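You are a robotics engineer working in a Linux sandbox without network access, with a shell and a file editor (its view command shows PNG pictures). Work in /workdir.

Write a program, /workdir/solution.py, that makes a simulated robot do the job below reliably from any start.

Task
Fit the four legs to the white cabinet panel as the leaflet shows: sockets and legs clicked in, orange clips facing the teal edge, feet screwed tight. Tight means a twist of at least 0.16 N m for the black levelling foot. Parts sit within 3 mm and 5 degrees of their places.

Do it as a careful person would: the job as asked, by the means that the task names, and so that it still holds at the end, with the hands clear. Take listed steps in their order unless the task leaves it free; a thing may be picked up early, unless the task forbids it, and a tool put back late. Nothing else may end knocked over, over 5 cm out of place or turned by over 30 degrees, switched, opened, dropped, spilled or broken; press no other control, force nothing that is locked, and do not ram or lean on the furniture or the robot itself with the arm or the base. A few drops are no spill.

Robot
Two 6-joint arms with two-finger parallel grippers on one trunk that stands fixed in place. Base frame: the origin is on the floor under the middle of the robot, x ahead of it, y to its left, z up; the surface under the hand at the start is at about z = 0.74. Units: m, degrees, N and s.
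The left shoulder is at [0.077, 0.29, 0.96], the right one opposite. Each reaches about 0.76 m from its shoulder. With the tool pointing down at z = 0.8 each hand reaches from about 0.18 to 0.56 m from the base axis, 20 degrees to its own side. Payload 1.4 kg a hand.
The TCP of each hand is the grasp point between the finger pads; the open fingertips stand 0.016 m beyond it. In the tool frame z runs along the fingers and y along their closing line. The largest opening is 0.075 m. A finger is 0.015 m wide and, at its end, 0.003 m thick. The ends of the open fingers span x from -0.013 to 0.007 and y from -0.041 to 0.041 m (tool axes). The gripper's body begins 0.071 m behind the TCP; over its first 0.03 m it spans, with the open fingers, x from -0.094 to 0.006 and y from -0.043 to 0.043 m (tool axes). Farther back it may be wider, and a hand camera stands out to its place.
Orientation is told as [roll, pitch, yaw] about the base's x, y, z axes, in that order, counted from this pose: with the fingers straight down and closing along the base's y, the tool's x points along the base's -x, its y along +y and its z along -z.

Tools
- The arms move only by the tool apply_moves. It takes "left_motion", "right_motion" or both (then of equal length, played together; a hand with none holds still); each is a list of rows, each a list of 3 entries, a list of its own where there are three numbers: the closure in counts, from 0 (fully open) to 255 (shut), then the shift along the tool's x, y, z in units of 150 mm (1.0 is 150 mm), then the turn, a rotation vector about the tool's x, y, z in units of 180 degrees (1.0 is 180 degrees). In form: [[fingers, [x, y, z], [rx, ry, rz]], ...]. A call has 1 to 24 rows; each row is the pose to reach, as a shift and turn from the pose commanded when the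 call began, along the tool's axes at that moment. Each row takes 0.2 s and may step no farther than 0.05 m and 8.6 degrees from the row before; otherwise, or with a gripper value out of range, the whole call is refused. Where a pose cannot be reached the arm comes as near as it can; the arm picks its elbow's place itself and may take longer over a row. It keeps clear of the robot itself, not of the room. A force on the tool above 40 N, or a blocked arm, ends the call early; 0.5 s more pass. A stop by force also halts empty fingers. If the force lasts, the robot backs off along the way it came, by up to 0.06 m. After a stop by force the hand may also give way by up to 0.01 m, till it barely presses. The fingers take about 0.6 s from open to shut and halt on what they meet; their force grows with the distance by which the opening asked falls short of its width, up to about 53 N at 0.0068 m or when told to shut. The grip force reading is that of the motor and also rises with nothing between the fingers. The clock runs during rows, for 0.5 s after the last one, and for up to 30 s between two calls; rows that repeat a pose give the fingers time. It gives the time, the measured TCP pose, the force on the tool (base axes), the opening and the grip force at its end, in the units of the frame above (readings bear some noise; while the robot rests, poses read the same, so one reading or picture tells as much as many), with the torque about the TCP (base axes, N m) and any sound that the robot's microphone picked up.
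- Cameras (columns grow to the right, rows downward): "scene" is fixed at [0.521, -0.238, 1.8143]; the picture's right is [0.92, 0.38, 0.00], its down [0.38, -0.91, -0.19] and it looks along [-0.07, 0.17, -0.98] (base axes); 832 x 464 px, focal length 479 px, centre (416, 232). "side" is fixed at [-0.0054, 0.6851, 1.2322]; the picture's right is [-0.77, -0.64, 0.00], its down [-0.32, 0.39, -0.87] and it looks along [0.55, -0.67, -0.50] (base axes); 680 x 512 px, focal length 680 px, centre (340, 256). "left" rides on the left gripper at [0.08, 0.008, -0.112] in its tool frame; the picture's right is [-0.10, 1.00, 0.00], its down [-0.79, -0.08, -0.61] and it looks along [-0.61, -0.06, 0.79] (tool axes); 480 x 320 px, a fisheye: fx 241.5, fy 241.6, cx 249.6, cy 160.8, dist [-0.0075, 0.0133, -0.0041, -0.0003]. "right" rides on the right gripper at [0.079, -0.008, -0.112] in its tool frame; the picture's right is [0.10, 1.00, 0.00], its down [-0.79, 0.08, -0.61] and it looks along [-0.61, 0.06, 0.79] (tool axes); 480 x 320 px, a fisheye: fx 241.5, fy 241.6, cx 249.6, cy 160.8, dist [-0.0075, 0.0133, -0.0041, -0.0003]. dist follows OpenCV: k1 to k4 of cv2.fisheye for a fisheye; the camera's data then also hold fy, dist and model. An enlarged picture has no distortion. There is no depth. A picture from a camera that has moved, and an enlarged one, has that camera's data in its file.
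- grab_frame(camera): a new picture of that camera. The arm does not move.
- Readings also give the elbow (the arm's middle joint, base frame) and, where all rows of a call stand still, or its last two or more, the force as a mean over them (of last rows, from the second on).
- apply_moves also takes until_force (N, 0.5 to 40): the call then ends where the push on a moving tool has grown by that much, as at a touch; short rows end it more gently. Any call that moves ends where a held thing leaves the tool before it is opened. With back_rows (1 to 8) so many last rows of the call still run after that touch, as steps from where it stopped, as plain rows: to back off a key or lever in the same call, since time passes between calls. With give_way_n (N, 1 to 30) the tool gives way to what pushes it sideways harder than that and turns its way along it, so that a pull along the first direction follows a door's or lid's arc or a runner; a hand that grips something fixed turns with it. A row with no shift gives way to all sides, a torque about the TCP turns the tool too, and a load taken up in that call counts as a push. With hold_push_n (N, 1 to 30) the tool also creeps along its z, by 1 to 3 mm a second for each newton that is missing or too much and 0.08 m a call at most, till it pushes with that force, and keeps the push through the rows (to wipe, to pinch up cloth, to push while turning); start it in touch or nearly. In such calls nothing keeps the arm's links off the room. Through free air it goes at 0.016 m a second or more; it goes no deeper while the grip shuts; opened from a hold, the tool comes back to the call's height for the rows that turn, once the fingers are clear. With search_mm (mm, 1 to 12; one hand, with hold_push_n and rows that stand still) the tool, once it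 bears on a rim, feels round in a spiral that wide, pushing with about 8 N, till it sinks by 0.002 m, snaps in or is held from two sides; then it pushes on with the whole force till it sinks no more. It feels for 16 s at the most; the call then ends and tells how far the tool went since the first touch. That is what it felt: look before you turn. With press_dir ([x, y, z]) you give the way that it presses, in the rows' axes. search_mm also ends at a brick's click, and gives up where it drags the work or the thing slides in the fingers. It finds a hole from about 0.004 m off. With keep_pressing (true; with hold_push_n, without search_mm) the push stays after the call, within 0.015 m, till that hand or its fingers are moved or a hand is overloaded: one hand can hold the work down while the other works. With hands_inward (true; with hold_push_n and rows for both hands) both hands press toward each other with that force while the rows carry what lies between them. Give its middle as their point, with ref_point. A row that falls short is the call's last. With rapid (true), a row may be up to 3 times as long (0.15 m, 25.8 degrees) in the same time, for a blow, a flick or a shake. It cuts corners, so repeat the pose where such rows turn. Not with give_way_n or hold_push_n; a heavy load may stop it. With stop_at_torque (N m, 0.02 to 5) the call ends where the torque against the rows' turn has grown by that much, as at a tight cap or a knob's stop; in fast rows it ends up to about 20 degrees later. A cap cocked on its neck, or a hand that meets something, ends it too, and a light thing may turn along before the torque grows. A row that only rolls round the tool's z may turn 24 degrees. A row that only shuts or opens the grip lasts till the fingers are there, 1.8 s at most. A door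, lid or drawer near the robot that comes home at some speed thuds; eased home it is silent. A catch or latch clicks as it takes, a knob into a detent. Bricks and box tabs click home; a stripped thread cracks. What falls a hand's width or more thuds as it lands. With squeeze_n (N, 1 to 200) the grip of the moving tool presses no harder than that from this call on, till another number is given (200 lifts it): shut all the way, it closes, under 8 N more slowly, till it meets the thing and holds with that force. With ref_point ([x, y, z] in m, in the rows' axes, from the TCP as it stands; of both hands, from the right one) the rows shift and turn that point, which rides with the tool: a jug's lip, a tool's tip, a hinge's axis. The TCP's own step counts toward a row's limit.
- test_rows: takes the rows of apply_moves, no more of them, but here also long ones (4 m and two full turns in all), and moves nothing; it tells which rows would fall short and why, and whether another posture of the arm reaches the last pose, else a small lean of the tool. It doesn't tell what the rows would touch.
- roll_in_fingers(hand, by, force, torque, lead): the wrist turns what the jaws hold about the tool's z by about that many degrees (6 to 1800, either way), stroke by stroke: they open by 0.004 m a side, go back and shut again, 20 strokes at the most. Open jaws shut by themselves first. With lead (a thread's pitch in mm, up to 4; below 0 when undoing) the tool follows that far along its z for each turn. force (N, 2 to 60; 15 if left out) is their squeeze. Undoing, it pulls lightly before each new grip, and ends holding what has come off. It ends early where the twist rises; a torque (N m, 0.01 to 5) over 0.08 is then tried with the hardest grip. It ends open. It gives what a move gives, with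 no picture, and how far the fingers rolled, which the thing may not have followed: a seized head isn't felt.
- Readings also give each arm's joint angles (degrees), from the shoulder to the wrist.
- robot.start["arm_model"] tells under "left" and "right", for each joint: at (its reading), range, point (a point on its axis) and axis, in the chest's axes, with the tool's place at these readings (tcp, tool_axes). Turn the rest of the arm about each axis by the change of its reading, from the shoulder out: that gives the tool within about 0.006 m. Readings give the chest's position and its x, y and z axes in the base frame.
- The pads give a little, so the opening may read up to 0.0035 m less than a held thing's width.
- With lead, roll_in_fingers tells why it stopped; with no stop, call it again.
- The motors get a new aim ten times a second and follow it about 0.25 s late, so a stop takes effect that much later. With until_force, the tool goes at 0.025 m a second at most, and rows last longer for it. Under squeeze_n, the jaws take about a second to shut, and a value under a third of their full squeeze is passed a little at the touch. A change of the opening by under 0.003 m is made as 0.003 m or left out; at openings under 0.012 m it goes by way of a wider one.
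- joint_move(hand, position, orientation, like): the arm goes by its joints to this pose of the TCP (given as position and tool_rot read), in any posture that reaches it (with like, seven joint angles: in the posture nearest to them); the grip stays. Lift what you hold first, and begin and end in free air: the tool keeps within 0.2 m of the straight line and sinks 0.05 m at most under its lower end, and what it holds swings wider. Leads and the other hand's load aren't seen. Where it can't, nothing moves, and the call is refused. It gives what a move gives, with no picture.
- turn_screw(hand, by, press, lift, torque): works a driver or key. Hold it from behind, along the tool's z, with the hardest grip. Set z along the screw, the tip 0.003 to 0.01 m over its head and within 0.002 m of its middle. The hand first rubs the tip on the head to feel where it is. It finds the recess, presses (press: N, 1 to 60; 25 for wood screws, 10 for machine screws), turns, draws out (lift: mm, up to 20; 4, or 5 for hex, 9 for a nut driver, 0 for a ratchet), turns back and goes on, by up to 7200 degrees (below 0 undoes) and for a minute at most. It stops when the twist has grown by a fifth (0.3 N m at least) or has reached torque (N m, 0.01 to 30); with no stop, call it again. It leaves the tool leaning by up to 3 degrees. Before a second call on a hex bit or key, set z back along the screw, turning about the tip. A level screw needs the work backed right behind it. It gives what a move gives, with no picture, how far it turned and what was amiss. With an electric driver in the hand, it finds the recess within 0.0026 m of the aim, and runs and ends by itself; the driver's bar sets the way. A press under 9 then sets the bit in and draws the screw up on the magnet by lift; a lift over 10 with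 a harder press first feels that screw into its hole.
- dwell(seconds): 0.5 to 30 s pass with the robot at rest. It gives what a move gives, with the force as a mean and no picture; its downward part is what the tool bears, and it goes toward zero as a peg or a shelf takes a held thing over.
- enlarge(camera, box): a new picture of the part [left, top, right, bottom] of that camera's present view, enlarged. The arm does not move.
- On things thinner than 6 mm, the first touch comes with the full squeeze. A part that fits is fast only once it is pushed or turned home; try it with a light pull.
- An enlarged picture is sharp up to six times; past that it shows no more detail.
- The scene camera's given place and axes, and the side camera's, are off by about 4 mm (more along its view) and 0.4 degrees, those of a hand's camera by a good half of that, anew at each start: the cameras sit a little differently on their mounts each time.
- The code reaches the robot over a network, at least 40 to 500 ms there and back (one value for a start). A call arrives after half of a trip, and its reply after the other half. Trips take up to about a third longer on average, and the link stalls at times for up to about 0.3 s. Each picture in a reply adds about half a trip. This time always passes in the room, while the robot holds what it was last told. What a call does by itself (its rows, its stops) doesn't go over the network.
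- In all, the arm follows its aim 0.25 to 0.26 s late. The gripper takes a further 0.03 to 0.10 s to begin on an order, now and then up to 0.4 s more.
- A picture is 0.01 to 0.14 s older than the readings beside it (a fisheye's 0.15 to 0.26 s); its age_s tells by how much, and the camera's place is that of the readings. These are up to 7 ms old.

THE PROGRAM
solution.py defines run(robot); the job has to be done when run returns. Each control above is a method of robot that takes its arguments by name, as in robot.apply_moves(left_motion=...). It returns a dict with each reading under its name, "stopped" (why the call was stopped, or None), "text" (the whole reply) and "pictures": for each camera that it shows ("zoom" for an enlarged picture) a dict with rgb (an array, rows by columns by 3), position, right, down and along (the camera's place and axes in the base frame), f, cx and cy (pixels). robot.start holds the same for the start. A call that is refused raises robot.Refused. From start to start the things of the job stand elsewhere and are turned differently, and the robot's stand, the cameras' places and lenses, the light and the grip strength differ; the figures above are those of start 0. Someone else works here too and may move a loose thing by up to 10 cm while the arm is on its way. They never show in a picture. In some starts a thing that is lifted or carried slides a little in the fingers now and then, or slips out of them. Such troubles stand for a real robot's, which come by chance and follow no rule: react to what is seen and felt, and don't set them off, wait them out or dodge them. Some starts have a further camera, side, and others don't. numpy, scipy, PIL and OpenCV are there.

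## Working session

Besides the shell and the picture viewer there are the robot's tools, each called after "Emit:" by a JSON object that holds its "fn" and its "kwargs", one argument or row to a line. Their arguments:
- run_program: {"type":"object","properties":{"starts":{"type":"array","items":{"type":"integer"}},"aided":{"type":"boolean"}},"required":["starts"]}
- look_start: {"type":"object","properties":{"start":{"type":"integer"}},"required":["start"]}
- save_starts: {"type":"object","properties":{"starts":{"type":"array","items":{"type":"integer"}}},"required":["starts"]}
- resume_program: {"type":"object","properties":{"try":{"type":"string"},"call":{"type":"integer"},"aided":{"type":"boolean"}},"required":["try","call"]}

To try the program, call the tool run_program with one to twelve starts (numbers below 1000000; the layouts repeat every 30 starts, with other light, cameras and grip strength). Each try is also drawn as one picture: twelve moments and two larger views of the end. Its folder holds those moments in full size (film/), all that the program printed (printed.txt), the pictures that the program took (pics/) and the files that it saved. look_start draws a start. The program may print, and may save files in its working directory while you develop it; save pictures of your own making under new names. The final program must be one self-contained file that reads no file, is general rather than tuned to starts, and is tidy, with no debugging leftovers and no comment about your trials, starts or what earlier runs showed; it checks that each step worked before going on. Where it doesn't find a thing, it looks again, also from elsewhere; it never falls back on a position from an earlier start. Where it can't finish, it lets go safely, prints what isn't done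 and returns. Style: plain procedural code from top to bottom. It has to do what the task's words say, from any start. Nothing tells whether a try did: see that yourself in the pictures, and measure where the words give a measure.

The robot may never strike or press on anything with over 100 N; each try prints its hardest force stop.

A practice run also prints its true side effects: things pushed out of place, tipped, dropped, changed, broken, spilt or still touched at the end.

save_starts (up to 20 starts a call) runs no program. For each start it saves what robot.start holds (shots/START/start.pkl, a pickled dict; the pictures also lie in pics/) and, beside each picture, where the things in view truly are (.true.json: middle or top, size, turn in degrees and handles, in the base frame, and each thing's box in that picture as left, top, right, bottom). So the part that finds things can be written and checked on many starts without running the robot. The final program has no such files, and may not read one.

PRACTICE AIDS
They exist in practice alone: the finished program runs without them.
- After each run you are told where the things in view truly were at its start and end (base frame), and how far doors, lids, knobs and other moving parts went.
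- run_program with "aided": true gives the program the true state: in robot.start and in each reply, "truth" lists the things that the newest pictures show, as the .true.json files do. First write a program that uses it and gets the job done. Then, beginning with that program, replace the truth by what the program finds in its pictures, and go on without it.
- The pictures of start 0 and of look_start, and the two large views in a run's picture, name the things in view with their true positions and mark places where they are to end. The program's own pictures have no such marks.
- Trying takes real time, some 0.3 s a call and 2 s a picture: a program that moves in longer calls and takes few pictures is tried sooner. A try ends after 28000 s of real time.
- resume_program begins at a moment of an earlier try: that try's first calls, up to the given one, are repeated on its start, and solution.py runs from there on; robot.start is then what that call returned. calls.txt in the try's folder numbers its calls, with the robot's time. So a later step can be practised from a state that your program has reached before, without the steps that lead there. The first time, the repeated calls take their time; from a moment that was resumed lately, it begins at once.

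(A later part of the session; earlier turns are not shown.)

```bash
cd /workdir; cat src/d_plan.py
```

```text
# ---------------------------------------------------------------- keeping clear

# Balls that stand for a part in the hand: x, y, z, radius.
PART_BALLS = {
    "socket": [(0, 0, 0.02, 0.028)],
    "leg": [(0, 0, z, 0.018) for z in (0.012, 0.037, 0.063, 0.088)],
    "clip": [(0, 0, 0.008, 0.023), (0.036, -0.015, 0.008, 0.012), (0.036, 0.015, 0.008, 0.012)],
    "foot": [(0, 0, 0.02, 0.028)],
}
# Balls along the arm: the link, then x, y, z, radius.
ARM_BALLS = np.array([(2, 0, 0, 0.1, 0.045), (2, 0, 0, 0.18, 0.042), (3, 0, 0, 0, 0.042), (4, 0, 0, 0, 0.04),
                      (4, -0.036, 0, 0, 0.032), (5, 0, 0, 0.04, 0.035)])


def hand_balls(gap):
    """Balls that fill the gripper and its camera: x, y, z in the tool frame, radius, and the room it should have."""
    balls = []
    for count, z in enumerate((0.0145, 0.006, -0.006, -0.02, -0.036, -0.05), 2):
        radius = np.interp(z, (-0.055, 0.016), (0.011, 0.0015))
        front = np.interp(z, (-0.052, 0.016), (-0.094, -0.007))
        balls += [(x, side * (gap / 2 + radius), z, radius, 0.0042 - 0.08 * z)
                  for x in np.linspace(front + 1.4 * radius, 0.006 - radius, count) for side in (-1, 1)]
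    balls += [(x, y, -0.077, 0.016, 0.009) for x in (-0.08, -0.056, -0.032, -0.008) for y in (-0.029, 0, 0.029)]
    balls += [(x, y, -0.1, 0.016, 0.011) for x in (-0.08, -0.044, -0.008) for y in (-0.029, 0.029)]
    balls += [(x, 0, -0.125, 0.013, 0.01) for x in (0.01, 0.033, 0.056)]
    camera = carry(shift(0.086, 0, -0.117) @ spin("y", -38 * DEG), box_corners((-0.008, -0.016, -0.008, 0.008, 0.016, 0.008)))
    return np.array(balls + [(*corner, 0.006, 0.009) for corner in camera])


def obstacles(without=None):
    return [thing for thing in JOB["fixtures"] + JOB["loose"] + JOB["fitted"] + [JOB["panel"]] if thing is not without]


def distance_to(things, points):
    """How far each point is from the nearest of the things, up to 0.1 m."""
    flat = points.reshape(-1, 3)
    nearest = np.full(len(flat), 0.1)
    for thing in things:
        hull = carry(thing["pose"], hull_points(thing["kind"]))
        near = np.arange(len(flat))
        for axis in (2, 1, 0):
            values = flat[near, axis]
            near = near[(values > hull[:, axis].min() - 0.07) & (values < hull[:, axis].max() + 0.07)]
        if len(near):
            nearest[near] = np.minimum(nearest[near], distance(thing["kind"], carry(inverse(thing["pose"]), flat[near])))
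    return nearest.reshape(points.shape[:-1])


def clearances(hand, q, balls, things):
    """For each row of motor angles, the room round each of these balls and of the arm's, and what it should be."""
    frames = true_links(hand, q)
    points = [carry(frames[:, 6], balls[:, :3])] + [carry(frames[:, int(ball[0])], ball[1:4])[:, None]
                                                    for ball in ARM_BALLS]
    room = distance_to(things, np.concatenate(points, 1))
    for link, size in ((1, UPPER_ARM), (2, FOREARM)):
        local = carry(inverse(frames[:, link]), points[0])
        local[..., 2] -= np.clip(local[..., 2], 0, size)
        room[:, :len(balls)] = np.minimum(room[:, :len(balls)], length(local) - 0.042)
    return room - np.append(balls[:, 3], ARM_BALLS[:, 4]), np.append(balls[:, 4], [0.012] * len(ARM_BALLS))


def rate(hand, tools, gap, things, ways=((0, 0),), costs=0.0):
    """Add to the costs of tool poses for tight places and joints; inf rules a pose out.

    Each pose is tried raised and drawn back along the fingers by each pair of lengths in ways.
    """
    flat = tools.reshape(-1, 4, 4)
    worst = np.where(np.isfinite(costs) & (tools[..., 2, 2] < 0.2), 0, np.inf).ravel()
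    for up, back in ways:
        alive = np.flatnonzero(np.isfinite(worst))
        q = motor_angles(hand, shift(z=up) @ flat[alive] @ shift(z=-back))
        worst[alive[slack(q) < 0]] = np.inf
        alive, q = alive[slack(q) >= 0], q[slack(q) >= 0]
        room, wanted = clearances(hand, q, hand_balls(gap), things)
        ease = (room / wanted).min(1)
        cost = 6 * np.maximum(1.3 - ease, 0) ** 2 + 2 * np.maximum(1 - slack(q) / (12 * DEG), 0) ** 2
        worst[alive] = np.maximum(worst[alive], np.where((room > 0.4 * wanted - 0.0008).all(1), cost, np.inf))
    return costs + worst.reshape(tools.shape[:-2])


def route(hand, start, goal, gap, held, margin=0.025):
    """Waypoints from start to goal (motor angles) that keep the margin from all things, or None."""
    balls, things = hand_balls(gap), obstacles()
    if held:
        extra = np.array(PART_BALLS[held["kind"]])
        balls = np.vstack([balls, np.c_[carry(held["grip"], extra[:, :3]), extra[:, 3], extra[:, 3]]])
    ends = np.array([start, goal])
    at_ends = clearances(hand, ends, balls, things)[0].min(1)

    def is_clear(q):
        moved = vector_of((inverse(links(hand, ends)[:, None, 6]) @ links(hand, q)[:, 6]).reshape(-1, 4, 4))
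        away = (length(moved[:, :3]) + 0.1 * length(moved[:, 3:])).reshape(2, -1)
        need = np.minimum((at_ends[:, None] - 0.002 + 0.15 * away).min(0), margin)
        return clearances(hand, q, balls, things)[0].min(1) > need

    known = {}

    def is_open(first, second):
        key = first.tobytes() + second.tobytes()
        if key not in known:
            known[key] = is_clear(np.linspace(first, second, int(np.abs(second - first).max() / 0.04) + 4)[1:-1]).all()
        return known[key]

    if is_open(start, goal):
        return [goal]
    vias = [start + share * (goal - start) - (0, back, fold, 0, 0, 0) for share in (0, 0.15, 0.5, 0.85, 1)
            for back in (0.12, 0.25, 0.45, 0.7) for fold in (-0.25, 0, 0.15)]
    vias = np.vstack([vias, ends.repeat(40, 0) + JOB["chance"].normal((0, -0.2, 0, 0, 0, 0), 0.2, (80, 6))])
    vias = vias[slack(vias) > 0]
    vias = vias[is_clear(vias)]
    weights = np.array([1, 1, 1, 0.5, 0.4, 0.25])
    lengths = length((vias - start) * weights)[:, None] + length((vias[:, None] - vias) * weights) + length(
        (vias - goal) * weights) - 0.15 * np.eye(len(vias))
    for first, second in zip(*np.unravel_index(np.argsort(lengths, axis=None), lengths.shape)):
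        way = [start, vias[first], vias[second], goal]
        if all(is_open(way[k], way[k + 1]) for k in (0, 2, 1)):
            return way[1:]
        if len(known) > 400:
            break
    return None


# ---------------------------------------------------------------- choosing grips

WIDTH = {"socket": 0.044, "leg": 0.032, "clip": 0.044, "foot": 0.0556}
OPENING = {"socket": 0.060, "leg": 0.041, "clip": 0.060, "foot": 0.072}
# Heights of a part's lower end over the panel: where it meets its hole or leg, and where it then comes to rest.
RIM = {"socket": 0.0, "leg": 0.028, "clip": 0.105, "foot": 0.105}
SEAT = {"socket": -0.012, "leg": 0.005, "clip": 0.028, "foot": 0.096}
HOVER, LIFT, DRAG = 0.045, 0.018, 0.065


def grips(kind, awkward=False):
    """Tool poses in a part's frame, by the turn about its axis and the style of grip, and what each costs.

    A style is a tilt from the axis, a height on it, and how far the tool stays short of it.
    """
    styles = []
    for tilt in np.arange(-90, 91, 3.75 if awkward and kind != "leg" else 7.5) * DEG:
        tip = 0.008 * np.cos(tilt) + 0.007 * abs(np.sin(tilt))
        height, short = {"socket": (0.02 + tip, 0.008), "clip": (0.004 + tip, 0.008), "foot": (0.029, 0.004),
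                         "leg": (0.078, 0.007)}[kind]
        styles.append((tilt, height, short, 0 if kind == "leg" else 0.6 * tilt**2))
        if awkward and kind != "leg" and abs(tilt) > 30 * DEG:
            styles.append((tilt, height, 0.013, 2 + 0.6 * tilt**2))
    if awkward and kind == "leg":
        styles += [(side * tilt * DEG, height, short, 300 * (short - 0.007) + 1) for side in (-1, 1)
                   for tilt in range(45, 150, 15) for height in (0.015, 0.05, 0.085) for short in (0.007, 0.011, 0.0145)]
    tilt, height, short, costs = np.array(styles).T
    azimuth = np.arange(0, 360, 7.5 if awkward else 10)[:, None] * DEG
    tools = shift(z=height) @ spin("z", azimuth) @ pointing(0, tilt) @ shift(z=-short)
    balls = hand_balls(WIDTH[kind] + 0.005)
    tried = tools if kind == "clip" else tools[:1]
    fits = (distance(kind, carry(tried, balls[:, :3])) - balls[:, 3]).min(-1) > 0.0015
    return tools, np.where(fits, costs, np.inf) + 0 * azimuth


def seat(kind, hole):
    return JOB["panel"]["pose"] @ shift(*HOLES[hole]) @ shift(z=SEAT[kind])


def strain(hand, tools, force):
    """The cost of pressing down with that force, by how far the soft joints have to be wound up.

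    The robot refuses an aim that lies in its own body, even if the hand never gets there.
    """
    wound = motor_angles(hand, tools, -force * UP)
    cost = (np.abs(wound - motor_angles(hand, tools)).max(-1) / (13 * DEG)) ** 4
    body = [thing for thing in JOB["fixtures"] if thing["kind"] in ("beam", "mast", "shoulder")]
    room = clearances(hand, wound.reshape(-1, 6), hand_balls(0.04)[-35:], body)[0].min(1).reshape(cost.shape)
    return np.where((slack(wound) > -2 * DEG) & (room > 0.015), np.minimum(cost, 4), 5)


def placing_costs(hand, kind, hole, tools, costs=0.0):
    """The costs of putting a part in at this hole, for tool poses given in its frame."""
    tools, top = seat(kind, hole) @ tools, RIM[kind] - SEAT[kind] + 0.03
    ways = [(up, 0) for up in np.linspace(0, top, int(top / 0.03) + 2)]
    costs = rate(hand, tools, OPENING[kind], obstacles(), ways, costs)
    return costs + (strain(hand, tools, 24) if kind == "socket" else 1 - tools[..., 2, 2] ** 2)


def picking_costs(hand, part, tools, costs=0.0):
    """The costs of taking a part up or putting it down, for tool poses given in its frame."""
    tools, gap, things = part["pose"] @ tools, OPENING[part["kind"]], obstacles(part)
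    costs = np.where(tools[..., 2, 2] < -0.4, costs, np.inf)
    costs = rate(hand, tools, gap, things + [part], ((0, 0), (0, 0.02), (0, HOVER)), costs)
    return np.maximum(costs, rate(hand, tools, gap, things, ((LIFT, 0), (LIFT, 0.03)), usable(costs)))


def usable(costs):
    return np.where(np.isinf(costs), np.inf, 0.0)


def turned_freely(kind, costs):
    """A round part may be put down with any turn about its axis."""
    return costs if kind == "clip" else costs.min(0)


def tilt_of(pose):
    return np.arccos(np.clip(pose[2, 2], -1, 1)) / DEG


def free_spots(part):
    """The part in poses in which it could be put down for a new grip, at the roomiest spots near the arms."""
    kind = part["kind"]
    points = np.stack(np.meshgrid(np.arange(0.26, 0.62, 0.02), np.arange(-0.5, 0.5, 0.02), TABLE + 0.02), -1)
    points = points.reshape(-1, 3)[on_table(points.reshape(-1, 3), 0.07)]
    on_panel = np.abs(carry(inverse(JOB["panel"]["pose"]), points)[:, :2] / (0.06, 0.09)).max(1) < 1
    things = [thing for thing in obstacles(part) if thing["kind"] not in ("table", "panel")]
    room = np.where(on_panel, distance_to(things, points + 0.02 * UP), distance_to(things + [JOB["panel"]], points))
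    merits = np.where(room > (0.058 if kind == "leg" else 0.046), np.minimum(room, 0.07), -np.inf)
    merits -= 0.05 * length(points[:, :2] - (0.38, 0)) + JOB["chance"].uniform(0, 0.005, len(points))
    spots = []
    while np.isfinite(merits.max()) and len(spots) < 6:
        spots.append(points[merits.argmax()])
        merits[length(points - spots[-1]) < 0.08] = -np.inf
    tilts = (90,) if kind == "leg" else [tilt for tilt in RESTS[kind] if tilt == 0 or 60 < tilt < tilt_of(part["pose"]) + 20]
    return [{"kind": kind, "pose": resting(kind, spot, tilt, azimuth * DEG)} for spot in spots for tilt in tilts
            for azimuth in (range(0, 360, 45) if tilt or kind == "clip" else [0])]


def best_of(costs):
    """The least of the costs, with a little chance in it so that a second try goes another way, and its index."""
    costs = costs + JOB["chance"].uniform(0, 0.02 + 0.3 * JOB["setbacks"], costs.shape)
    return costs.min(), np.unravel_index(costs.argmin(), costs.shape)


def pick_options(parts, awkward):
    """Each hand on each of the parts, with the costs of its grips; places where a grip has failed cost more."""
    options = []
    for part in parts:
        misses = sum(length(middle(part["kind"], part["pose"]) - point) < 0.02 for point in JOB["misses"])
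        options += [(hand, part, picking_costs(hand, part, *grips(part["kind"], awkward)) + 3 * misses) for hand in HANDS]
    return [option for option in options if np.isfinite(option[2]).any()]


def staging_plans(options, placing):
    """Plans to put one of the parts down where a better grip can be had; placing holds the costs from then on."""
    plans = []
    for hand in HANDS:
        mine = [option for option in options if option[0] == hand]
        if not mine:
            continue
        kind = mine[0][1]["kind"]
        (tools, costs), (plain_tools, plain_costs) = grips(kind, True), grips(kind)
        easiest = turned_freely(kind, np.min([option[2] for option in mine], 0))
        for spot in free_spots(mine[0][1]):
            worthwhile = (np.abs((spot["pose"] @ tools)[..., 2, 1]) < 0.1) & (easiest < easiest.min() + 4)
            putting = turned_freely(kind, picking_costs(hand, spot, tools, np.where(worthwhile, 0, np.inf)))
            if np.isfinite(putting).any():
                onward = min(picking_costs(other, spot, plain_tools, plain_costs + placing[other]).min() for other in HANDS)
                onward = 4 + min(onward, 30 + tilt_of(spot["pose"]) / 10)
                plans += [{"cost": best_of(picking + putting + onward)[0], "hand": hand, "part": part, "tools": tools,
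                           "costs": costs + putting, "spot": spot} for _, part, picking in mine]
    return plans


def drag_plans(part):
    """Plans to pull a part out of an awkward place with the shut fingertips."""
    kind, chance, count = part["kind"], JOB["chance"], 60000
    centre, things = middle(kind, part["pose"]), obstacles(part)
    if tilt_of(part["pose"]) < 60 and kind in ("leg", "foot"):
        return []
    tips = carry(part["pose"], chance.uniform((-0.03, -0.03, 0), (0.03, 0.03, HEIGHT[kind]), (count, 3)))
    tools = shift(*tips.T) @ pointing(chance.uniform(0, 2 * np.pi, count), chance.uniform(0, 65 * DEG, count)) @ spin(
        "z", chance.uniform(0, 2 * np.pi, count)) @ shift(z=-0.016)
    toward = np.arctan2(-0.5 * centre[1], 0.42 - centre[0])
    swerve = chance.uniform(-70, 70, count) * DEG
    ways = spin("z", toward + swerve)[:, :3, 0]

    def apart(tools, moved, balls):
        points = carry(inverse(part["pose"]) @ shift(*moved.T) @ tools, balls[:, :3])
        return (distance(kind, points) - balls[:, 3]).min(1)

    fingertips = hand_balls(0)[:10]
    bites = np.min([apart(tools, step * ways, fingertips) for step in (0.008, 0.012, 0.016, 0.02, 0.024)], 0)
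    keep = (bites < -0.003) & (apart(tools, 0 * ways, fingertips) > 0.001) & (tips[:, 2] < centre[2] + 0.006)
    tools, ways, costs = tools[keep], ways[keep], swerve[keep] ** 2 + 150 * (tips[keep, 2] - TABLE)
    costs[np.min([apart(tools @ shift(z=-back), 0 * ways, hand_balls(0)) for back in (0, 0.01, 0.02)], 0) < 0] = np.inf
    for step in (0.03, DRAG):
        costs += 100 * np.maximum(0.03 - distance_to([t for t in things if t["kind"] != "table"], centre + step * ways), 0)
    plans = []
    for hand in HANDS:
        total = rate(hand, tools, 0, things, ((0, 0), (0, HOVER)), costs)
        total = np.maximum(total, rate(hand, shift(*(DRAG * ways).T) @ tools, 0, things, ((0, 0), (0.03, 0)),
                                       costs + usable(total)))
        if np.isfinite(total).any():
            cost, index = best_of(total)
            plans.append({"cost": 12 + cost, "hand": hand, "part": part, "tool": tools[index], "way": ways[index]})
    return plans


def choose(kind, hole):
    """The best plan for getting a part of this kind to the hole, or at least nearer to it."""
    parts, plans, placing = [part for part in JOB["loose"] if part["kind"] == kind], [], {}

    def least():
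        return min((plan["cost"] for plan in plans), default=np.inf)

    for awkward in (False, True):
        if least() < 7:
            break
        tools, costs = grips(kind, awkward)
        options = pick_options(parts, awkward)
        if awkward and kind == "leg":
            break
        placing[awkward] = {hand: turned_freely(kind, placing_costs(hand, kind, hole, tools, usable(costs)))
                            for hand in HANDS}
        for hand, part, picking in options:
            way = length(part["pose"][:2, 3] - seat(kind, hole)[:2, 3])
            plans.append({"cost": best_of(picking + placing[awkward][hand] + way)[0], "hand": hand, "part": part,
                          "tools": tools, "costs": costs + placing[awkward][hand]})
    if least() > 7:
        plans += staging_plans(options, placing[False])
    if least() > 14:
        plans += [plan for part in parts for plan in drag_plans(part)]
    if np.isinf(least()):
        raise Setback(f"no {kind} can be reached")
    return min(plans, key=lambda plan: plan["cost"])
```

```bash
cd /workdir; sed -n 1,330p src/e_job.py
```

```text
# ---------------------------------------------------------------- moving about

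PARK = {"left": np.array([80, -10, 105, 80, 0, 0]) * DEG, "right": np.array([-80, -10, 105, 80, 0, 0]) * DEG}


def apart(first, second):
    """The distance and the angle between two poses."""
    change = vector_of((inverse(first) @ second).reshape(-1, 4, 4)).reshape(np.shape(second)[:-2] + (6,))
    return length(change[..., :3]), length(change[..., 3:])


def follow_route(hand, goal, gap, margin):
    arm = ARM[hand]
    if not arm["held"] and gap < gap_of(hand):
        set_fingers(hand, gap)
    for share in (1, 0.6, 0.3):
        way = route(hand, read_angles(hand), goal, gap_of(hand), arm["held"], margin * share)
        if way:
            move(hand, way, share * (0.7 if arm["held"] else 1), rest=2)
            return
    raise Setback(f"no clear way for the {hand} arm")


def park(hand):
    if np.abs(read_angles(hand) - PARK[hand]).max() > 0.1:
        follow_route(hand, PARK[hand], FULL_GAP, 0.04)
        joint_move(hand, PARK[hand])


def travel(hand, tool, gap=0.0, margin=0.025):
    """Go round all that is in the way to this pose, with the other arm parked; an empty hand opens to the gap."""
    park(HANDS[hand == "left"])
    follow_route(hand, motor_angles(hand, tool), gap, margin)
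    if ARM[hand]["held"]:
        check_grip(hand)
    else:
        set_fingers(hand, gap)


def straight(start, goal):
    """Poses along a straight line, without its start."""
    change = vector_of(inverse(start) @ goal)
    count = int(max(length(change[:3]) / 0.012, length(change[3:]) / (4 * DEG))) + 1
    return np.array([start @ pose_of(change * share) for share in np.arange(1, count + 1) / count])


def nudge(hand, tool):
    """Go straight to a pose near by, aiming past it by the joints' friction. Returns how far off the tool ends."""
    q, wanted = read_angles(hand), motor_angles(hand, straight(tool_pose(hand), tool))
    if slack(wanted).min() < -2 * DEG:
        raise Setback(f"the {hand} arm does not reach there")
    lag = np.clip(ARM[hand]["aim"] - q, -1.2 * DEG, 1.2 * DEG)
    move(hand, wanted + np.clip(lag + 3 * (wanted - q), np.minimum(lag, -FRICTION), np.maximum(lag, FRICTION)), rest=1)
    return tool_pose(hand)[:3, 3] - tool[:3, 3]


def steer(hand, tool, tolerance=0.01):
    """Go straight to a pose near by, and correct till the tool is that near."""
    for _ in range(4):
        miss = length(nudge(hand, tool))
        if miss < tolerance:
            return
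    if miss > tolerance + 0.006:
        raise Setback(f"the {hand} hand is held up")


def pushing(hand, tool, *forces):
    """Motor angles that keep the tool in this pose while its downward push runs through these values."""
    steps = np.concatenate([np.linspace(low, high, int(abs(high - low) / 3) + 2)[1:]
                            for low, high in zip(forces, forces[1:])])
    return np.array([motor_angles(hand, tool, -force * UP) for force in steps])


def relax(hand):
    """Take the push off the tool where it is."""
    drive(hand, [read_angles(hand)], pace=0.7, rest=1)


def check_grip(hand):
    kind = ARM[hand]["held"]["kind"]
    if gap_of(hand) < 0.01:
        ARM[hand]["held"] = None
        raise Setback(f"the {kind} is not in the fingers")
    if not -0.005 < gap_of(hand) - WIDTH[kind] < 0.002:
        raise Setback(f"the {kind} sits badly in the fingers")


def let_go(hand):
    kind, ARM[hand]["held"] = ARM[hand]["held"]["kind"], None
    set_fingers(hand, min(max(OPENING[kind], gap_of(hand) + 0.008), FULL_GAP))


# ---------------------------------------------------------------- looking

LOOSE_SPREAD = (0.005, 0.005, 0.0015, 0.06, 0.06, 0.2)
MARKS = np.concatenate([top_corners("panel"), HOLES])


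def survey():
    """Look at the whole table from above, with both arms parked."""
    for hand in HANDS:
        park(hand)
    whole = scene_view()
    find_panel(whole)
    JOB["fixtures"] = find_fixtures(whole)
    view = sharp_scene(whole)
    hide(view, JOB["fitted"])
    panel = fit(view, "panel", JOB["panel"]["pose"], (0.005, 0.005, 0.01, 0.003, 0.003, 0.05),
                (0.003, 0.002, 0.001, 0.001))["pose"]
    if not JOB["scene_lift"]:
        JOB["scene_lift"] = PANEL_TOP - panel[2, 3]
        view["pose"] = shift(z=JOB["scene_lift"]) @ view["pose"]
    move_panel(panel)
    known = [thing for thing in JOB["fixtures"] if thing["kind"] in ("leaflet", "beam")]
    JOB["loose"] = parts_in(view, known + JOB["fitted"], LOOSE_SPREAD)


def viewpoints(hand, points, count):
    """Tool poses, as unlike each other as can be, from which the hand's camera takes in these points."""
    chance, trials = JOB["chance"], 12000
    places = points.mean(0) + chance.uniform((-0.2, -0.35, 0.17), (0.08, 0.35, 0.27), (trials, 3))
    tools = shift(*places.T) @ pointing(chance.uniform(-np.pi, np.pi, trials), chance.uniform(-35, 55, trials) * DEG)
    pixels = fisheye_pixels(hand, tools, points)
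    tools = tools[((pixels > (85, 20)) & (pixels < (415, 230))).all((1, 2)) & (places[:, 0] > 0.27)]
    tools = tools[slack(motor_angles(hand, tools)) > 8 * DEG]
    q = motor_angles(hand, tools)
    room = clearances(hand, q, hand_balls(0), obstacles())[0]
    free = clearances(hand, q, hand_balls(0), [])[0]
    roomy = (room >= np.minimum(free, 0.05)).all(1) & (free.min(1) > 0.02)
    tools, q = tools[roomy], q[roomy]
    if not len(q):
        raise Setback("there is no place to look from")
    chosen = [np.argmin(length(q - np.median(q, 0)))]
    while len(chosen) < count:
        chosen.append(np.argmax(length(q[:, None] - q[chosen]).min(1)))
    return tools[chosen]


def solve_errors(hand, sights):
    """Find the arm's errors that best explain how the panel was seen. Returns each sight's miss, in rad."""
    q, on_camera, seen = map(np.array, zip(*sights))

    def misses(shares):
        errors = shares * ERROR_SPREAD
        cameras = true_links(hand, q, errors)[:, 6] @ ARM[hand]["camera"] @ pose_of(errors[18:]) @ on_camera
        return np.append((unit(carry(inverse(cameras) @ JOB["panel"]["pose"], MARKS)) - seen) / 0.002, shares)

    result = least_squares(misses, ARM[hand]["errors"] / ERROR_SPREAD, loss="soft_l1", f_scale=2)
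    ARM[hand]["errors"] = result.x * ERROR_SPREAD
    return 0.002 * np.sqrt((result.fun[:-len(ERROR_SPREAD)].reshape(len(q), -1) ** 2).mean(1))


def calibrate(hand):
    """Look at the panel from many sides, to learn how the arm differs from its readings."""
    sights, misses = [], []
    ARM[hand]["errors"] = np.zeros(len(ERROR_SPREAD))
    corners = carry(JOB["panel"]["pose"], top_corners("panel"))
    for tool in viewpoints(hand, corners, 10):
        travel(hand, tool, margin=0.05)
        view, pose = hand_view(hand, corners, 25), JOB["panel"]["pose"]
        hide(view, [])
        if len(sights) < 3:
            pose = rough_match(view, "panel", pose, 0.07)[0]
        panel = fit(view, "panel", pose, (0.02, 0.02, 0.02, 0.08, 0.08, 0.08),
                    (0.03, 0.03, 0.02, 0.015, 0.01, 0.006, 0.004, 0.002, 0.001, 0.001))
        if panel["share"] > 0.7:
            rays = unit(carry(inverse(view["pose"]) @ panel["pose"], MARKS))
            sights.append((read_angles(hand), view["on_camera"], rays))
            misses = solve_errors(hand, sights)
    if np.sum(np.less(misses, 0.005)) < 8:
        raise Setback(f"the {hand} hand's pictures of the panel do not agree")


def outline(thing):
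    return carry(thing["pose"], hull_points(thing["kind"]))


def look_at(hand, part):
    """Find a loose part anew with the hand's camera."""
    kind, centre = part["kind"], middle(part["kind"], part["pose"])
    view = hand_view(hand, outline(part), 30)
    hide(view, [other for other in JOB["loose"] + JOB["fitted"] if other is not part])
    seen = match(view, kind, centre, 0.014, LOOSE_SPREAD, [part["pose"]])
    if not is_seen(seen):
        JOB["misses"].append(centre)
        raise Setback(f"the {kind} is not where it was")
    part["pose"] = seen["pose"]


def held_part(hand):
    held = ARM[hand]["held"]
    return {"kind": held["kind"], "pose": tool_pose(hand) @ held["grip"]}


def look_in_hand(hand):
    """See how the part sits in the fingers, where it can slide and swing but not move sideways."""
    part, tool = held_part(hand), tool_pose(hand)
    view = hand_view(hand, outline(part), 20)
    hide(view, [])
    trials = [fit(view, part["kind"], tool @ spin("y", swing * DEG) @ ARM[hand]["held"]["grip"],
                  (0.005, 0.001, 0.005, 0.02, 0.2, 0.1 if part["kind"] == "clip" else 0.02),
                  (0.006, 0.004, 0.003, 0.002, 0.001, 0.001), tool[:3, :3]) for swing in (0, -12, 12)]
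    seen = max(trials, key=lambda trial: trial["merit"])
    if seen["share"] > 0.45 and seen["found"] > 25:
        ARM[hand]["held"]["grip"] = inverse(tool) @ seen["pose"]


def stack_at(hole):
    return [part for part in JOB["fitted"] if part["hole"] == hole]


def look_at_hole(hand, hole):
    """How far the hole, or the top of what stands in it, is off as this arm sees it from here: a shift and turn."""
    panel, stack = JOB["panel"]["pose"], [part for part in stack_at(hole) if part["kind"] != "clip"]
    view = hand_view(hand, carry(panel, np.vstack([HOLES[hole] + circle(0.09, 0, 8), HOLES[hole] + 0.13 * UP * bool(stack)])))
    things = JOB["loose"] + JOB["fitted"] + ([held_part(hand)] if ARM[hand]["held"] else [])
    hide(view, things)
    seen = fit(view, "panel", panel, (0.005, 0.005, 0.003, 0.015, 0.015, 0.03), (0.01, 0.007, 0.005, 0.003, 0.002, 0.001))
    if seen["share"] < 0.75:
        raise Setback("the panel is not where it was")
    change = seen["pose"] @ inverse(panel)
    point = carry(panel, HOLES[hole])
    found = carry(change, point)
    if stack:
        kind, pose = stack[-1]["kind"], stack[-1]["pose"]
        hide(view, [thing for thing in things if thing is not stack[-1] and (kind != "foot" or thing.get("hole") != hole)])
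        spread = (0.001, 0.001, 0.001, 0.02, 0.02, 0.01) if stack[-1]["fast"] else (0.002, 0.002, 0.006, 0.05, 0.05, 0.01)
        seen = fit(view, kind, change @ pose, spread, (0.006, 0.004, 0.003, 0.002, 0.001, 0.001))
        if seen["share"] < 0.5 or length((carry(inverse(change @ pose), middle(kind, seen["pose"])))[:2]) > 0.005:
            raise Setback(f"the {kind} does not stand in its place")
        point, found = carry(pose, HEIGHT[kind] * UP), carry(seen["pose"], HEIGHT[kind] * UP)
    return shift(*found) @ spin("z", heading(change)) @ shift(*-point)


# ---------------------------------------------------------------- handling loose parts

def pick(hand, part, tools, costs):
    """Take the part with the best of these grips, as seen from close by. Returns whether one of them fits."""
    kind, looked = part["kind"], False
    for _ in range(4):
        turns = apart(tool_pose(hand), part["pose"] @ tools)[1]
        cost, index = best_of(picking_costs(hand, part, tools, costs) + 8 * looked * np.minimum(turns, 0.5))
        if np.isinf(cost):
            return False
        tool = part["pose"] @ tools[index]
        if looked and turns[index] < 15 * DEG:
            break
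        travel(hand, tool @ shift(z=-HOVER), OPENING[kind])
        look_at(hand, part)
        looked = True
    else:
        raise Setback(f"the {kind} does not lie still")
    if apart(tool_pose(hand), tool @ shift(z=-HOVER))[1] > 3 * DEG:
        steer(hand, tool @ shift(z=-HOVER), 0.005)
    steer(hand, tool @ shift(z=-0.02), 0.002)
    steer(hand, tool, 0.0015)
    grip = inverse(tool_pose(hand)) @ part["pose"]
    set_fingers(hand, 0)
    if not -0.005 < gap_of(hand) - WIDTH[kind] < 0.002:
        JOB["misses"].append(middle(kind, part["pose"]))
        set_fingers(hand, FULL_GAP if gap_of(hand) > WIDTH[kind] else OPENING[kind])
        steer(hand, tool @ shift(z=-HOVER), 0.01)
        raise Setback(f"the fingers missed the {kind}")
    grip = spin("x", np.arcsin(grip[1, 2]) * np.sign(grip[2, 2])) @ grip if abs(grip[2, 2]) > 0.7 else spin(
        "z", -np.arcsin(grip[1, 2]) * np.sign(grip[0, 2])) @ grip
    grip[1, 3] = 0
    ARM[hand]["held"] = {"kind": kind, "grip": grip, "from": part["pose"]}
    JOB["loose"] = [other for other in JOB["loose"] if other is not part]
    steer(hand, shift(z=LIFT) @ tool, 0.007)
    steer(hand, shift(z=LIFT) @ tool @ shift(z=-0.03), 0.01)
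    check_grip(hand)
    return True


def put_down(hand, spots):
    """Put the held part down at the first of these poses that suits the grip."""
    held = ARM[hand]["held"]
    kind = held["kind"]
    turns = spin("z", np.arange(0, 1 if kind == "clip" else 360, 5) * DEG)
    for pose in spots:
        part = {"kind": kind, "pose": pose}
        cost, index = best_of(picking_costs(hand, part, turns @ inverse(held["grip"])))
        if np.isfinite(cost):
            break
    else:
        raise Setback(f"there is no place to put the {kind} down")
    travel(hand, shift(z=LIFT) @ pose @ turns[index] @ inverse(held["grip"]) @ shift(z=-0.03))
    look_in_hand(hand)
    tool = pose @ turns[index] @ inverse(held["grip"])
    steer(hand, shift(z=LIFT) @ tool, 0.003)
    steer(hand, shift(z=-0.002) @ tool, 0.004)
    let_go(hand)
    JOB["loose"].append(part)
    steer(hand, tool @ shift(z=-HOVER), 0.01)
    return part


def drag(hand, part, tool, way):
    """Pull a part along the table with the shut fingertips."""
    travel(hand, tool @ shift(z=-HOVER))
    before = middle(part["kind"], part["pose"])
    look_at(hand, part)
    JOB["misses"].append(before)
    moved = middle(part["kind"], part["pose"]) - before
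    tool = shift(*moved) @ tool
    steer(hand, tool @ shift(z=-0.02), 0.0015)
    steer(hand, tool)
    for share in (0.33, 0.67, 1):
        steer(hand, shift(*DRAG * share * way) @ tool, 0.01)
    steer(hand, shift(*DRAG * way + 0.03 * UP) @ tool, 0.01)


# ---------------------------------------------------------------- fitting

def insert(hand, hole):
    """Put the held part in at this hole, or on what stands there."""
    held, snaps = ARM[hand]["held"], JOB["snaps"]
    kind = held["kind"]
    top = RIM[kind] - SEAT[kind]
    turns = spin("z", np.arange(0, 1 if kind == "clip" else 360, 5) * DEG)
    look_in_hand(hand)
    for attempt in range(3):
        tools = turns @ inverse(held["grip"])
        cost, index = best_of(placing_costs(hand, kind, hole, tools))
        if np.isinf(cost):
            break
        travel(hand, shift(z=top + 0.03) @ seat(kind, hole) @ tools[index])
        look_in_hand(hand)
```

```bash
cd /workdir; sed -n 331,560p src/e_job.py; cat src/z_dev.py
```

```text
        tool = look_at_hole(hand, hole) @ seat(kind, hole) @ turns[index] @ inverse(held["grip"])
        for peck in range(7):
            aside = shift(*0.0013 * np.sqrt(peck) * spin("z", 2.4 * peck + attempt)[:3, 0])
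            if enters(hand, aside @ shift(z=top) @ tool):
                return settle(hand, hole, tool, snaps)
        steer(hand, shift(z=top + 0.03) @ tool, 0.01)
        check_grip(hand)
    raise Setback(f"the {kind} does not go in")


def enters(hand, tool):
    """Set the held part on the rim, where the tool has this pose, and push lightly. Returns whether it sinks."""
    steer(hand, shift(z=0.005) @ tool, 0.003)
    for _ in range(4):
        miss = nudge(hand, shift(z=-0.001) @ tool)
        if length(miss[:2]) < 0.001 and miss[2] < 0.001 or miss[2] < -0.003:
            break
    lag = ARM[hand]["aim"] - motor_angles(hand, tool)
    move(hand, lag + pushing(hand, tool, 0, 8 if ARM[hand]["held"]["kind"] == "socket" else 2.5), 0.6, rest=2)
    if tool_pose(hand)[2, 3] < tool[2, 3] - 0.0035:
        return True
    relax(hand)
    return False


def settle(hand, hole, tool, snaps):
    """Bring the part that has just entered down to its seat, where the tool has this pose, and let go of it."""
    kind = ARM[hand]["held"]["kind"]
    top = RIM[kind] - SEAT[kind]
    if kind == "socket":
        press(hand, tool, snaps)
    else:
        for level in np.linspace(top, 0, int(top / 0.025) + 2)[1:]:
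            steer(hand, shift(z=max(level, 0.008 * (kind == "leg"))) @ tool, 0.008)
    relax(hand)
    JOB["fitted"].append({"kind": kind, "pose": seat(kind, hole), "hole": hole, "fast": JOB["snaps"] > snaps})
    let_go(hand)
    steer(hand, shift(z=top + 0.03) @ tool, 0.012)


def press(hand, tool, snaps):
    """Press down ever harder, easing off each time, till there is one more snap than this."""
    rest = 0
    for force in (14, 18, 22, 26, 30, 35):
        if JOB["snaps"] > snaps:
            return
        tool = shift(z=tool_pose(hand)[2, 3] - tool[2, 3] - 0.002) @ tool
        stopped = drive(hand, pushing(hand, tool, rest, force, force, force, 6), 0.8)
        rest = 0 if stopped else 6


def reach_for(part, tools, costs, gap, ways):
    """Bring the better hand over a fitted part with the best of these poses, given upright in its frame."""
    tools = seat(part["kind"], part["hole"]) @ tools
    rated = np.array([rate(hand, tools, gap, obstacles(), ways, costs(hand, tools)) for hand in HANDS])
    cost, (side, *index) = best_of(rated)
    if np.isinf(cost):
        raise Setback(f"the {part['kind']} cannot be reached")
    hand, tool = HANDS[side], tools[tuple(index)]
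    travel(hand, shift(z=ways[-1][0]) @ tool, gap)
    return hand, look_at_hole(hand, part["hole"]) @ tool


def click_in(part):
    """Press a leg home with the shut fingertips, or a socket in the grip."""
    kind, snaps = part["kind"], JOB["snaps"]
    if kind == "leg":
        tools = shift(z=HEIGHT["leg"]) @ pointing(np.arange(0, 360, 10)[:, None] * DEG, np.arange(-35, 46, 5) * DEG) @ shift(z=-0.016)
        costs, gap = 0, 0
    else:
        (tools, costs), gap = grips(kind), OPENING[kind]
    hand, tool = reach_for(part, tools, lambda hand, tools: costs + strain(hand, tools, 26), gap, ((0.008, 0), (0.05, 0)))
    steer(hand, shift(z=0.012) @ tool, 0.002)
    nudge(hand, shift(z=-0.002) @ tool)
    set_fingers(hand, 0)
    press(hand, tool, snaps)
    relax(hand)
    part["fast"] = JOB["snaps"] > snaps
    set_fingers(hand, gap)
    steer(hand, shift(z=0.04) @ tool, 0.01)
    if not part["fast"]:
        raise Setback(f"the {kind} does not click in")


def best_strokes(foot):
    """The hand and the run of poses round the foot, clockwise from above, that turn it best."""
    tools, costs = grips("foot", True)
    tools, best = seat("foot", foot["hole"]) @ tools[::-1], (np.inf,)
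    for hand in HANDS:
        rated = rate(hand, tools, OPENING["foot"], obstacles(), ((0, 0), (-0.012, 0), (0.035, 0)), costs)
        for count in range(4, 23):
            runs = np.max([np.roll(rated, -step, 0) for step in range(count)], 0) + 40 / (count - 1)
            cost, (first, style) = best_of(runs)
            if cost < best[0]:
                best = cost, hand, np.roll(tools, -first, 0)[:count, style]
    if np.isinf(best[0]):
        raise Setback("the foot cannot be turned")
    return best[1:]


def screw_tight(foot):
    """Turn the foot down stroke by stroke, slowly toward the end, till two strokes in turn meet a firm twist."""
    hand, tools = best_strokes(foot)
    travel(hand, shift(z=0.035) @ tools[0], OPENING["foot"])
    change = look_at_hole(hand, foot["hole"])
    tools, axis, firm = change @ tools, change @ foot["pose"], 0
    first = foot.get("turned", 0.0)
    foot.setdefault("turned", 0.0)
    while firm < 2:
        if foot["turned"] > 5 * 360 * DEG:
            raise Setback("the foot does not come tight")
        left = 2.7 * 360 * DEG - foot["turned"]
        step = 7.5 * DEG if left > 30 * DEG and not firm else 2 * DEG
        span = min((len(tools) - 1) * 7.5 * DEG, 22 * step, left if step > 2 * DEG else np.inf)
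        angles = np.linspace(0, span, int(np.ceil(span / step - 1e-6)) + 1)
        stroke = shift(z=-(np.minimum(foot["turned"] + angles, 6 * np.pi) - min(first, 6 * np.pi)) / (2 * np.pi) * 0.004) @ axis @ spin(
            "z", -angles) @ inverse(axis) @ tools[0]
        steer(hand, stroke[0], 0.0015)
        set_fingers(hand, 0)
        if abs(gap_of(hand) - WIDTH["foot"]) > 0.004:
            set_fingers(hand, OPENING["foot"])
            raise Setback("the fingers missed the foot")
        start, aims = tool_pose(hand), motor_angles(hand, stroke, -3 * UP)
        move(hand, aims[:1])
        stopped = drive(hand, aims[1:], rest=1, stop_at_torque=0.22)
        turned = -vector_of(tool_pose(hand) @ inverse(start))[5]
        foot["turned"] += turned
        firm = firm + 1 if stopped and (not firm or turned < 10 * DEG) else 1 if stopped else 0
        relax(hand)
        set_fingers(hand, OPENING["foot"])
        move(hand, motor_angles(hand, stroke[:int(turned / angles[1]) + 1][::-1][::int(7.5 * DEG / step)]))
    foot["fast"] = True
    steer(hand, shift(z=0.035) @ tools[0], 0.01)


def turn_clip(clip):
    clip["fast"] = True


def fit_part(kind, hole):
    """Get a part of this kind to the hole and make it fast, going on from wherever that stands."""
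    for _ in range(8):
        part = next((part for part in JOB["fitted"] if (part["kind"], part["hole"]) == (kind, hole)), None)
        if part:
            if not part.get("fast"):
                {"socket": click_in, "leg": click_in, "clip": turn_clip, "foot": screw_tight}[kind](part)
            return
        plan = choose(kind, hole)
        hand = plan["hand"]
        if "way" in plan:
            drag(hand, plan["part"], plan["tool"], plan["way"])
            survey()
        elif pick(hand, plan["part"], plan["tools"], plan["costs"]):
            if "spot" in plan:
                put_down(hand, [plan["spot"]["pose"]] + other_spots(hand))
            else:
                insert(hand, hole)
    raise Setback(f"no good grip on a {kind} was found")


def other_spots(hand):
    held = ARM[hand]["held"]
    return [spot["pose"] for spot in free_spots({"kind": held["kind"], "pose": held["from"]})] + [held["from"]]


def recover():
    """Put down what is held, draw the hands back and look at the table anew."""
    for hand in HANDS:
        relax(hand)
        if ARM[hand]["held"] and gap_of(hand) < 0.01:
            ARM[hand]["held"] = None
        if ARM[hand]["held"]:
            put_down(hand, other_spots(hand))
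    survey()


def persist(step, *arguments):
    """Try a step till it works, each new try from a fresh start. Returns whether it did."""
    for JOB["setbacks"] in range(6):
        try:
            if JOB["setbacks"]:
                recover()
            step(*arguments)
            return True
        except (Setback, JOB["robot"].Refused) as trouble:
            print(f"Setback: {trouble}.")
    return False


def begin(robot):
    """Park both arms, and note where the cameras sit on the hands."""
    JOB.update(robot=robot, readings=robot.start, chance=np.random.default_rng(0), snaps=0, scene_lift=0.0,
               panel={"kind": "panel", "pose": np.eye(4)}, fixtures=[], loose=[], fitted=[], misses=[])
    for hand in HANDS:
        ARM[hand] = {"errors": np.zeros(len(ERROR_SPREAD)), "fingers": 0, "held": None}
        joint_move(hand, PARK[hand])
    ask("dwell", seconds=2.0)
    for hand in HANDS:
        picture = ask("grab_frame", camera=hand)["pictures"][hand]
        ARM[hand]["camera"] = inverse(read_pose(hand)) @ camera_pose(picture)
        ARM[hand]["lens"] = np.array([picture["f"], picture["cx"], picture["cy"]])


def fitting_order():
    """The leaflet's steps, each from the farthest hole to the nearest; holes 2 and 3 lie by the teal edge."""
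    places = carry(JOB["panel"]["pose"], HOLES)
    holes = np.argsort(-np.min([length(places - SHOULDER[hand]) for hand in HANDS], 0))
    return [(kind, int(hole)) for kind in ("socket", "leg", "clip", "foot") for hole in holes if kind != "clip" or hole > 1]


def run(robot):
    begin(robot)
    if not (persist(survey) and all(persist(calibrate, hand) for hand in HANDS)):
        print("Nothing is done: the work could not be seen well enough.")
        return
    todo = fitting_order()
    while todo and persist(fit_part, *todo[0]):
        todo.pop(0)
    persist(survey)
    print(f"Not done: {todo}" if todo else "All done.")


# ================================================================ development only
import pickle, time, os, traceback
from PIL import Image
DEV = {"n": 0, "truth": {}, "t0": time.time()}
NAMES = {'socket': 'black leg socket', 'leg': 'grey cabinet leg', 'clip': 'orange plinth clip', 'foot': 'black levelling foot', 'panel': 'white cabinet panel'}
np.set_printoptions(precision=1, suppress=True, linewidth=200)
def log(*a):
    open("log.txt", "a").write(f"{DEV['n']} " + " ".join(str(x) for x in a) + "\n")
def hook(name):
    def deco(f):
        old = globals()[name]
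        globals()[name] = lambda *a, **k: f(old, *a, **k)
    return deco
@hook("ask")
def _(old, control, **k):
    r = old(control, **k); DEV["n"] += 1
    if control == "dwell": log("   dwell")
    if "truth" in r and r.get("pictures"): DEV["truth"] = r["truth"]
    extra = [f"{a}: {v}" for a, v in r.items() if not a.startswith(('left_', 'right_', 'chest', 'time', 'text', 'truth', 'pictures', 'stopped', 'stops', 'taken')) and 'joints allow' not in a and 'times; it' not in a]
    if extra or r.get("stopped"): log("   !", r.get("stopped") or "", extra or "")
    return r
def near_truth(kind, point):
    T = [t for t in DEV["truth"] if t["name"] == NAMES[kind]]
    return min(T, key=lambda t: length(np.array(t["centre"]) - point)) if T else None
def centre_of(part):
    return middle(part["kind"], part["pose"]) if part["kind"] != "clip" else carry(part["pose"], (0.009, 0, 0.008))
def versus(part):
    t = near_truth(part["kind"], centre_of(part))
    if not t: return ""
    return f"err{(centre_of(part) - t['centre'] - DEV.get('off', 0)) * 1000} tilt {tilt_of(part['pose']):.0f}/{t.get('tilt')}" + (
        f" head {wrap(heading(part['pose']) - (t['yaw'] - 90) * DEG) / DEG:.1f}" if part["kind"] == "clip" else "")
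def keep(view, name, things):
    im = np.ascontiguousarray(view["rgb"].astype(np.uint8))
    if "open" in view: im[view["open"] < 0.5, 2] = 160
    for t in things:
        if t["kind"] in HEIGHT:
            for p in visible_edges(view, t["kind"], t["pose"], 0.002)[1]: cv2.circle(im, (int(p[0]), int(p[1])), 1, (0, 255, 0), -1)
    Image.fromarray(im).save(f"z_{DEV['n']:04d}_{name}.jpg", quality=88)
    if name != "survey":
        v = {k: x for k, x in view.items() if k not in ("grey", "panel", "clip")}; v["rgb"] = v["rgb"].astype(np.uint8); v["open"] = v["open"].astype(np.uint8)
        pickle.dump((v, things, DEV["truth"], state()), open(f"z_{DEV['n']:04d}_{name}.pkl", "wb"))
def state():
    return {"JOB": {k: v for k, v in JOB.items() if k not in ("robot", "readings")}, "ARM": ARM, "off": DEV.get("off", 0), "n": DEV["n"],
            "readings": {k: v for k, v in JOB["readings"].items() if k not in ("pictures", "truth", "text")}}
@hook("hand_view")
def _(old, *a):
    DEV["view"] = old(*a); return DEV["view"]
@hook("sharp_scene")
def _(old, *a):
    DEV["whole_truth"] = DEV["truth"]; DEV["view"] = old(*a); return DEV["view"]
@hook("fit")
def _(old, *a):
    r = old(*a); DEV.setdefault("fits", []).append(r); return r
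@hook("survey")
def _(old):
    old(); DEV["truth"] = DEV["whole_truth"]
    t = near_truth("panel", 0)
    if t: DEV["off"] = (carry(JOB["panel"]["pose"], (0.003, 0, 0)) - t["centre"]) * (1, 1, 0)
    log("survey", "".join(sorted(p["kind"][0] for p in JOB["loose"])), "panel", JOB["panel"]["pose"][:2, 3] * 1000, round(heading(JOB["panel"]["pose"]) / DEG, 1), "off", DEV.get("off", 0) * 1000)
    keep(DEV["view"], "survey", JOB["loose"] + JOB["fitted"] + [JOB["panel"]])
@hook("solve_errors")
def _(old, hand, sights):
    r = old(hand, sights); DEV["cal"] = r; return r
@hook("calibrate")
def _(old, hand):
    try: old(hand)
    finally: log("calibrate", hand, DEV.get("cal", 0) * 1000)
@hook("match")
def _(old, *a):
    DEV["match"] = old(*a); return DEV["match"]
@hook("look_at")
def _(old, hand, part):
    before = dict(part)
    try: old(hand, part)
    finally:
        m = DEV["match"]; log("  look_at", f"share {m['share']:.2f} found {m['found']:.0f} moved", (centre_of(m) - centre_of(before)) * 1000, f"{np.arccos(np.clip(m['pose'][:3,2]@before['pose'][:3,2],-1,1))/DEG:.0f}deg", versus(m)); keep(DEV["view"], "at", [m])
@hook("look_in_hand")
def _(old, hand, *a):
    before = held_part(hand); DEV["fits"] = []; r = old(hand, *a); m = max(DEV["fits"], key=lambda f: f["merit"]); R = tool_pose(hand)[:3, :3]
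    log("  in_hand", f"share {m['share']:.2f} found {m['found']:.0f} moved", R.T @ (centre_of(m) - centre_of(before)) * 1000, R.T @ vector_of(m["pose"] @ inverse(before["pose"]))[3:] / DEG, versus(m))
    keep(DEV["view"], "hand", [m]); return r
@hook("look_at_hole")
def _(old, hand, hole, *a):
    DEV["fits"] = []
    try: return old(hand, hole, *a)
    finally:
        m = DEV["fits"][0]; d = carry(m["pose"], HOLES[hole]) - carry(JOB["panel"]["pose"], HOLES[hole])
        log("  at_hole", f"share {m['share']:.2f} found {m['found']:.0f} moved", d * 1000, vector_of(m["pose"] @ inverse(JOB["panel"]["pose"]))[3:] / DEG,
            *[f"| {p['kind']} {p['share']:.2f} {p['found']:.0f} top {(carry(inverse(m['pose']), carry(p['pose'], HEIGHT[p['kind']] * UP)) - HOLES[hole] - (SEAT[p['kind']] + HEIGHT[p['kind']]) * UP) * 1000} tilt {tilt_of(inverse(m['pose']) @ p['pose']):.1f}" for p in DEV["fits"][1:]])
        keep(DEV["view"], "hole", DEV["fits"][1:] + [m])
@hook("choose")
def _(old, kind, hole):
    p = old(kind, hole); log(" plan", p["hand"], f"{p['cost']:.1f}", middle(kind, p["part"]["pose"]) * 1000, f"tilt {tilt_of(p['part']['pose']):.0f}", "drag" if "way" in p else f"stage {p['spot']['pose'][:2,3]*1000}" if "spot" in p else ""); return p
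@hook("steer")
def _(old, hand, tool, *a):
    n = DEV["n"]; old(hand, tool, *a)
    if DEV.get("verbose"): log("    steer", DEV["n"] - n, (tool_pose(hand)[:3, 3] - tool[:3, 3]) * 1000, f"{apart(tool_pose(hand), tool)[1] / DEG:.1f}deg lag", (ARM[hand]["aim"] - read_angles(hand)) / DEG)
@hook("set_fingers")
def _(old, hand, gap):
    n = DEV["n"]; old(hand, gap)
    if gap == 0 and DEV["n"] > n and gap_of(hand) > 0.002 and not DEV.get("screwing"): log("  shut", gap_of(hand), f"tilt {np.arccos(-tool_pose(hand)[2,2])/DEG:.0f}")
@hook("enters")
def _(old, hand, tool):
    r = old(hand, tool); log("  enters", r, (tool_pose(hand)[:3, 3] - tool[:3, 3]) * 1000, f"tilt {np.arccos(-tool[2,2])/DEG:.0f}"); return r
@hook("settle")
def _(old, hand, hole, tool, snaps):
    DEV["seat"] = tool; old(hand, hole, tool, snaps); DEV["seat"] = None
@hook("let_go")
def _(old, hand):
    if DEV.get("seat") is not None: log("  seated", (tool_pose(hand)[:3, 3] - DEV["seat"][:3, 3]) * 1000)
    old(hand)
@hook("pushing")
def _(old, hand, tool, *forces):
    log("   push", max(forces), (tool_pose(hand)[:3, 3] - tool[:3, 3]) * 1000); return old(hand, tool, *forces)
@hook("drive")
def _(old, hand, *a, **k):
    start = tool_pose(hand); r = old(hand, *a, **k)
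    if "stop_at_torque" in k: log("   stroke", f"{-vector_of(tool_pose(hand) @ inverse(start))[5] / DEG:.0f}", "z", round(tool_pose(hand)[2, 3] * 1000, 1), "T", reading(hand, "torque")[2], "F", reading(hand, "wrist_force"))
    return r
@hook("screw_tight")
def _(old, foot):
    DEV["screwing"] = True
    try: old(foot)
    finally: DEV["screwing"] = False; log("  turned", round(foot.get("turned", 0) / DEG))
@hook("persist")
def _(old, step, *a):
    def logged(*a):
        log("STEP", a, "t", round(time.time() - DEV["t0"]))
        if DEV["n"] >= DEV.get("stop", 1e9): raise KeyboardInterrupt
        pickle.dump(state(), open(f"state_{DEV['n']:04d}.pkl", "wb"))
        step(*a)
    return old(logged, *a)
def print(*a):
    log("PRINT", *a); tb = traceback.format_exc().strip().split("\n")
    if len(tb) > 2: log("      via", " > ".join(l.split(" in ")[-1] for l in tb if l.strip().startswith("File") and l.split(" in ")[-1] not in ("_", "<lambda>", "logged")))
    import builtins; builtins.print(DEV["n"], *a)
@hook("run")
def _(old, robot):
    try:
        if not DEV.get("resume"): return old(robot)
        S = pickle.load(open(DEV["resume"], "rb")); S = S[-1] if isinstance(S, tuple) else S; JOB.update(S["JOB"], robot=robot, readings=S["readings"]); ARM.update(S["ARM"]); DEV.update(off=S["off"], n=S["n"])
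        if "script" in DEV: return DEV["script"]()
        todo = [s for s in fitting_order() if not any((p["kind"], p["hole"]) == s and p.get("fast") for p in JOB["fitted"])]
        while todo and persist(fit_part, *todo[0]): todo.pop(0)
        persist(survey)
    except KeyboardInterrupt: pass
    finally: log("END t", round(time.time() - DEV["t0"]))
```

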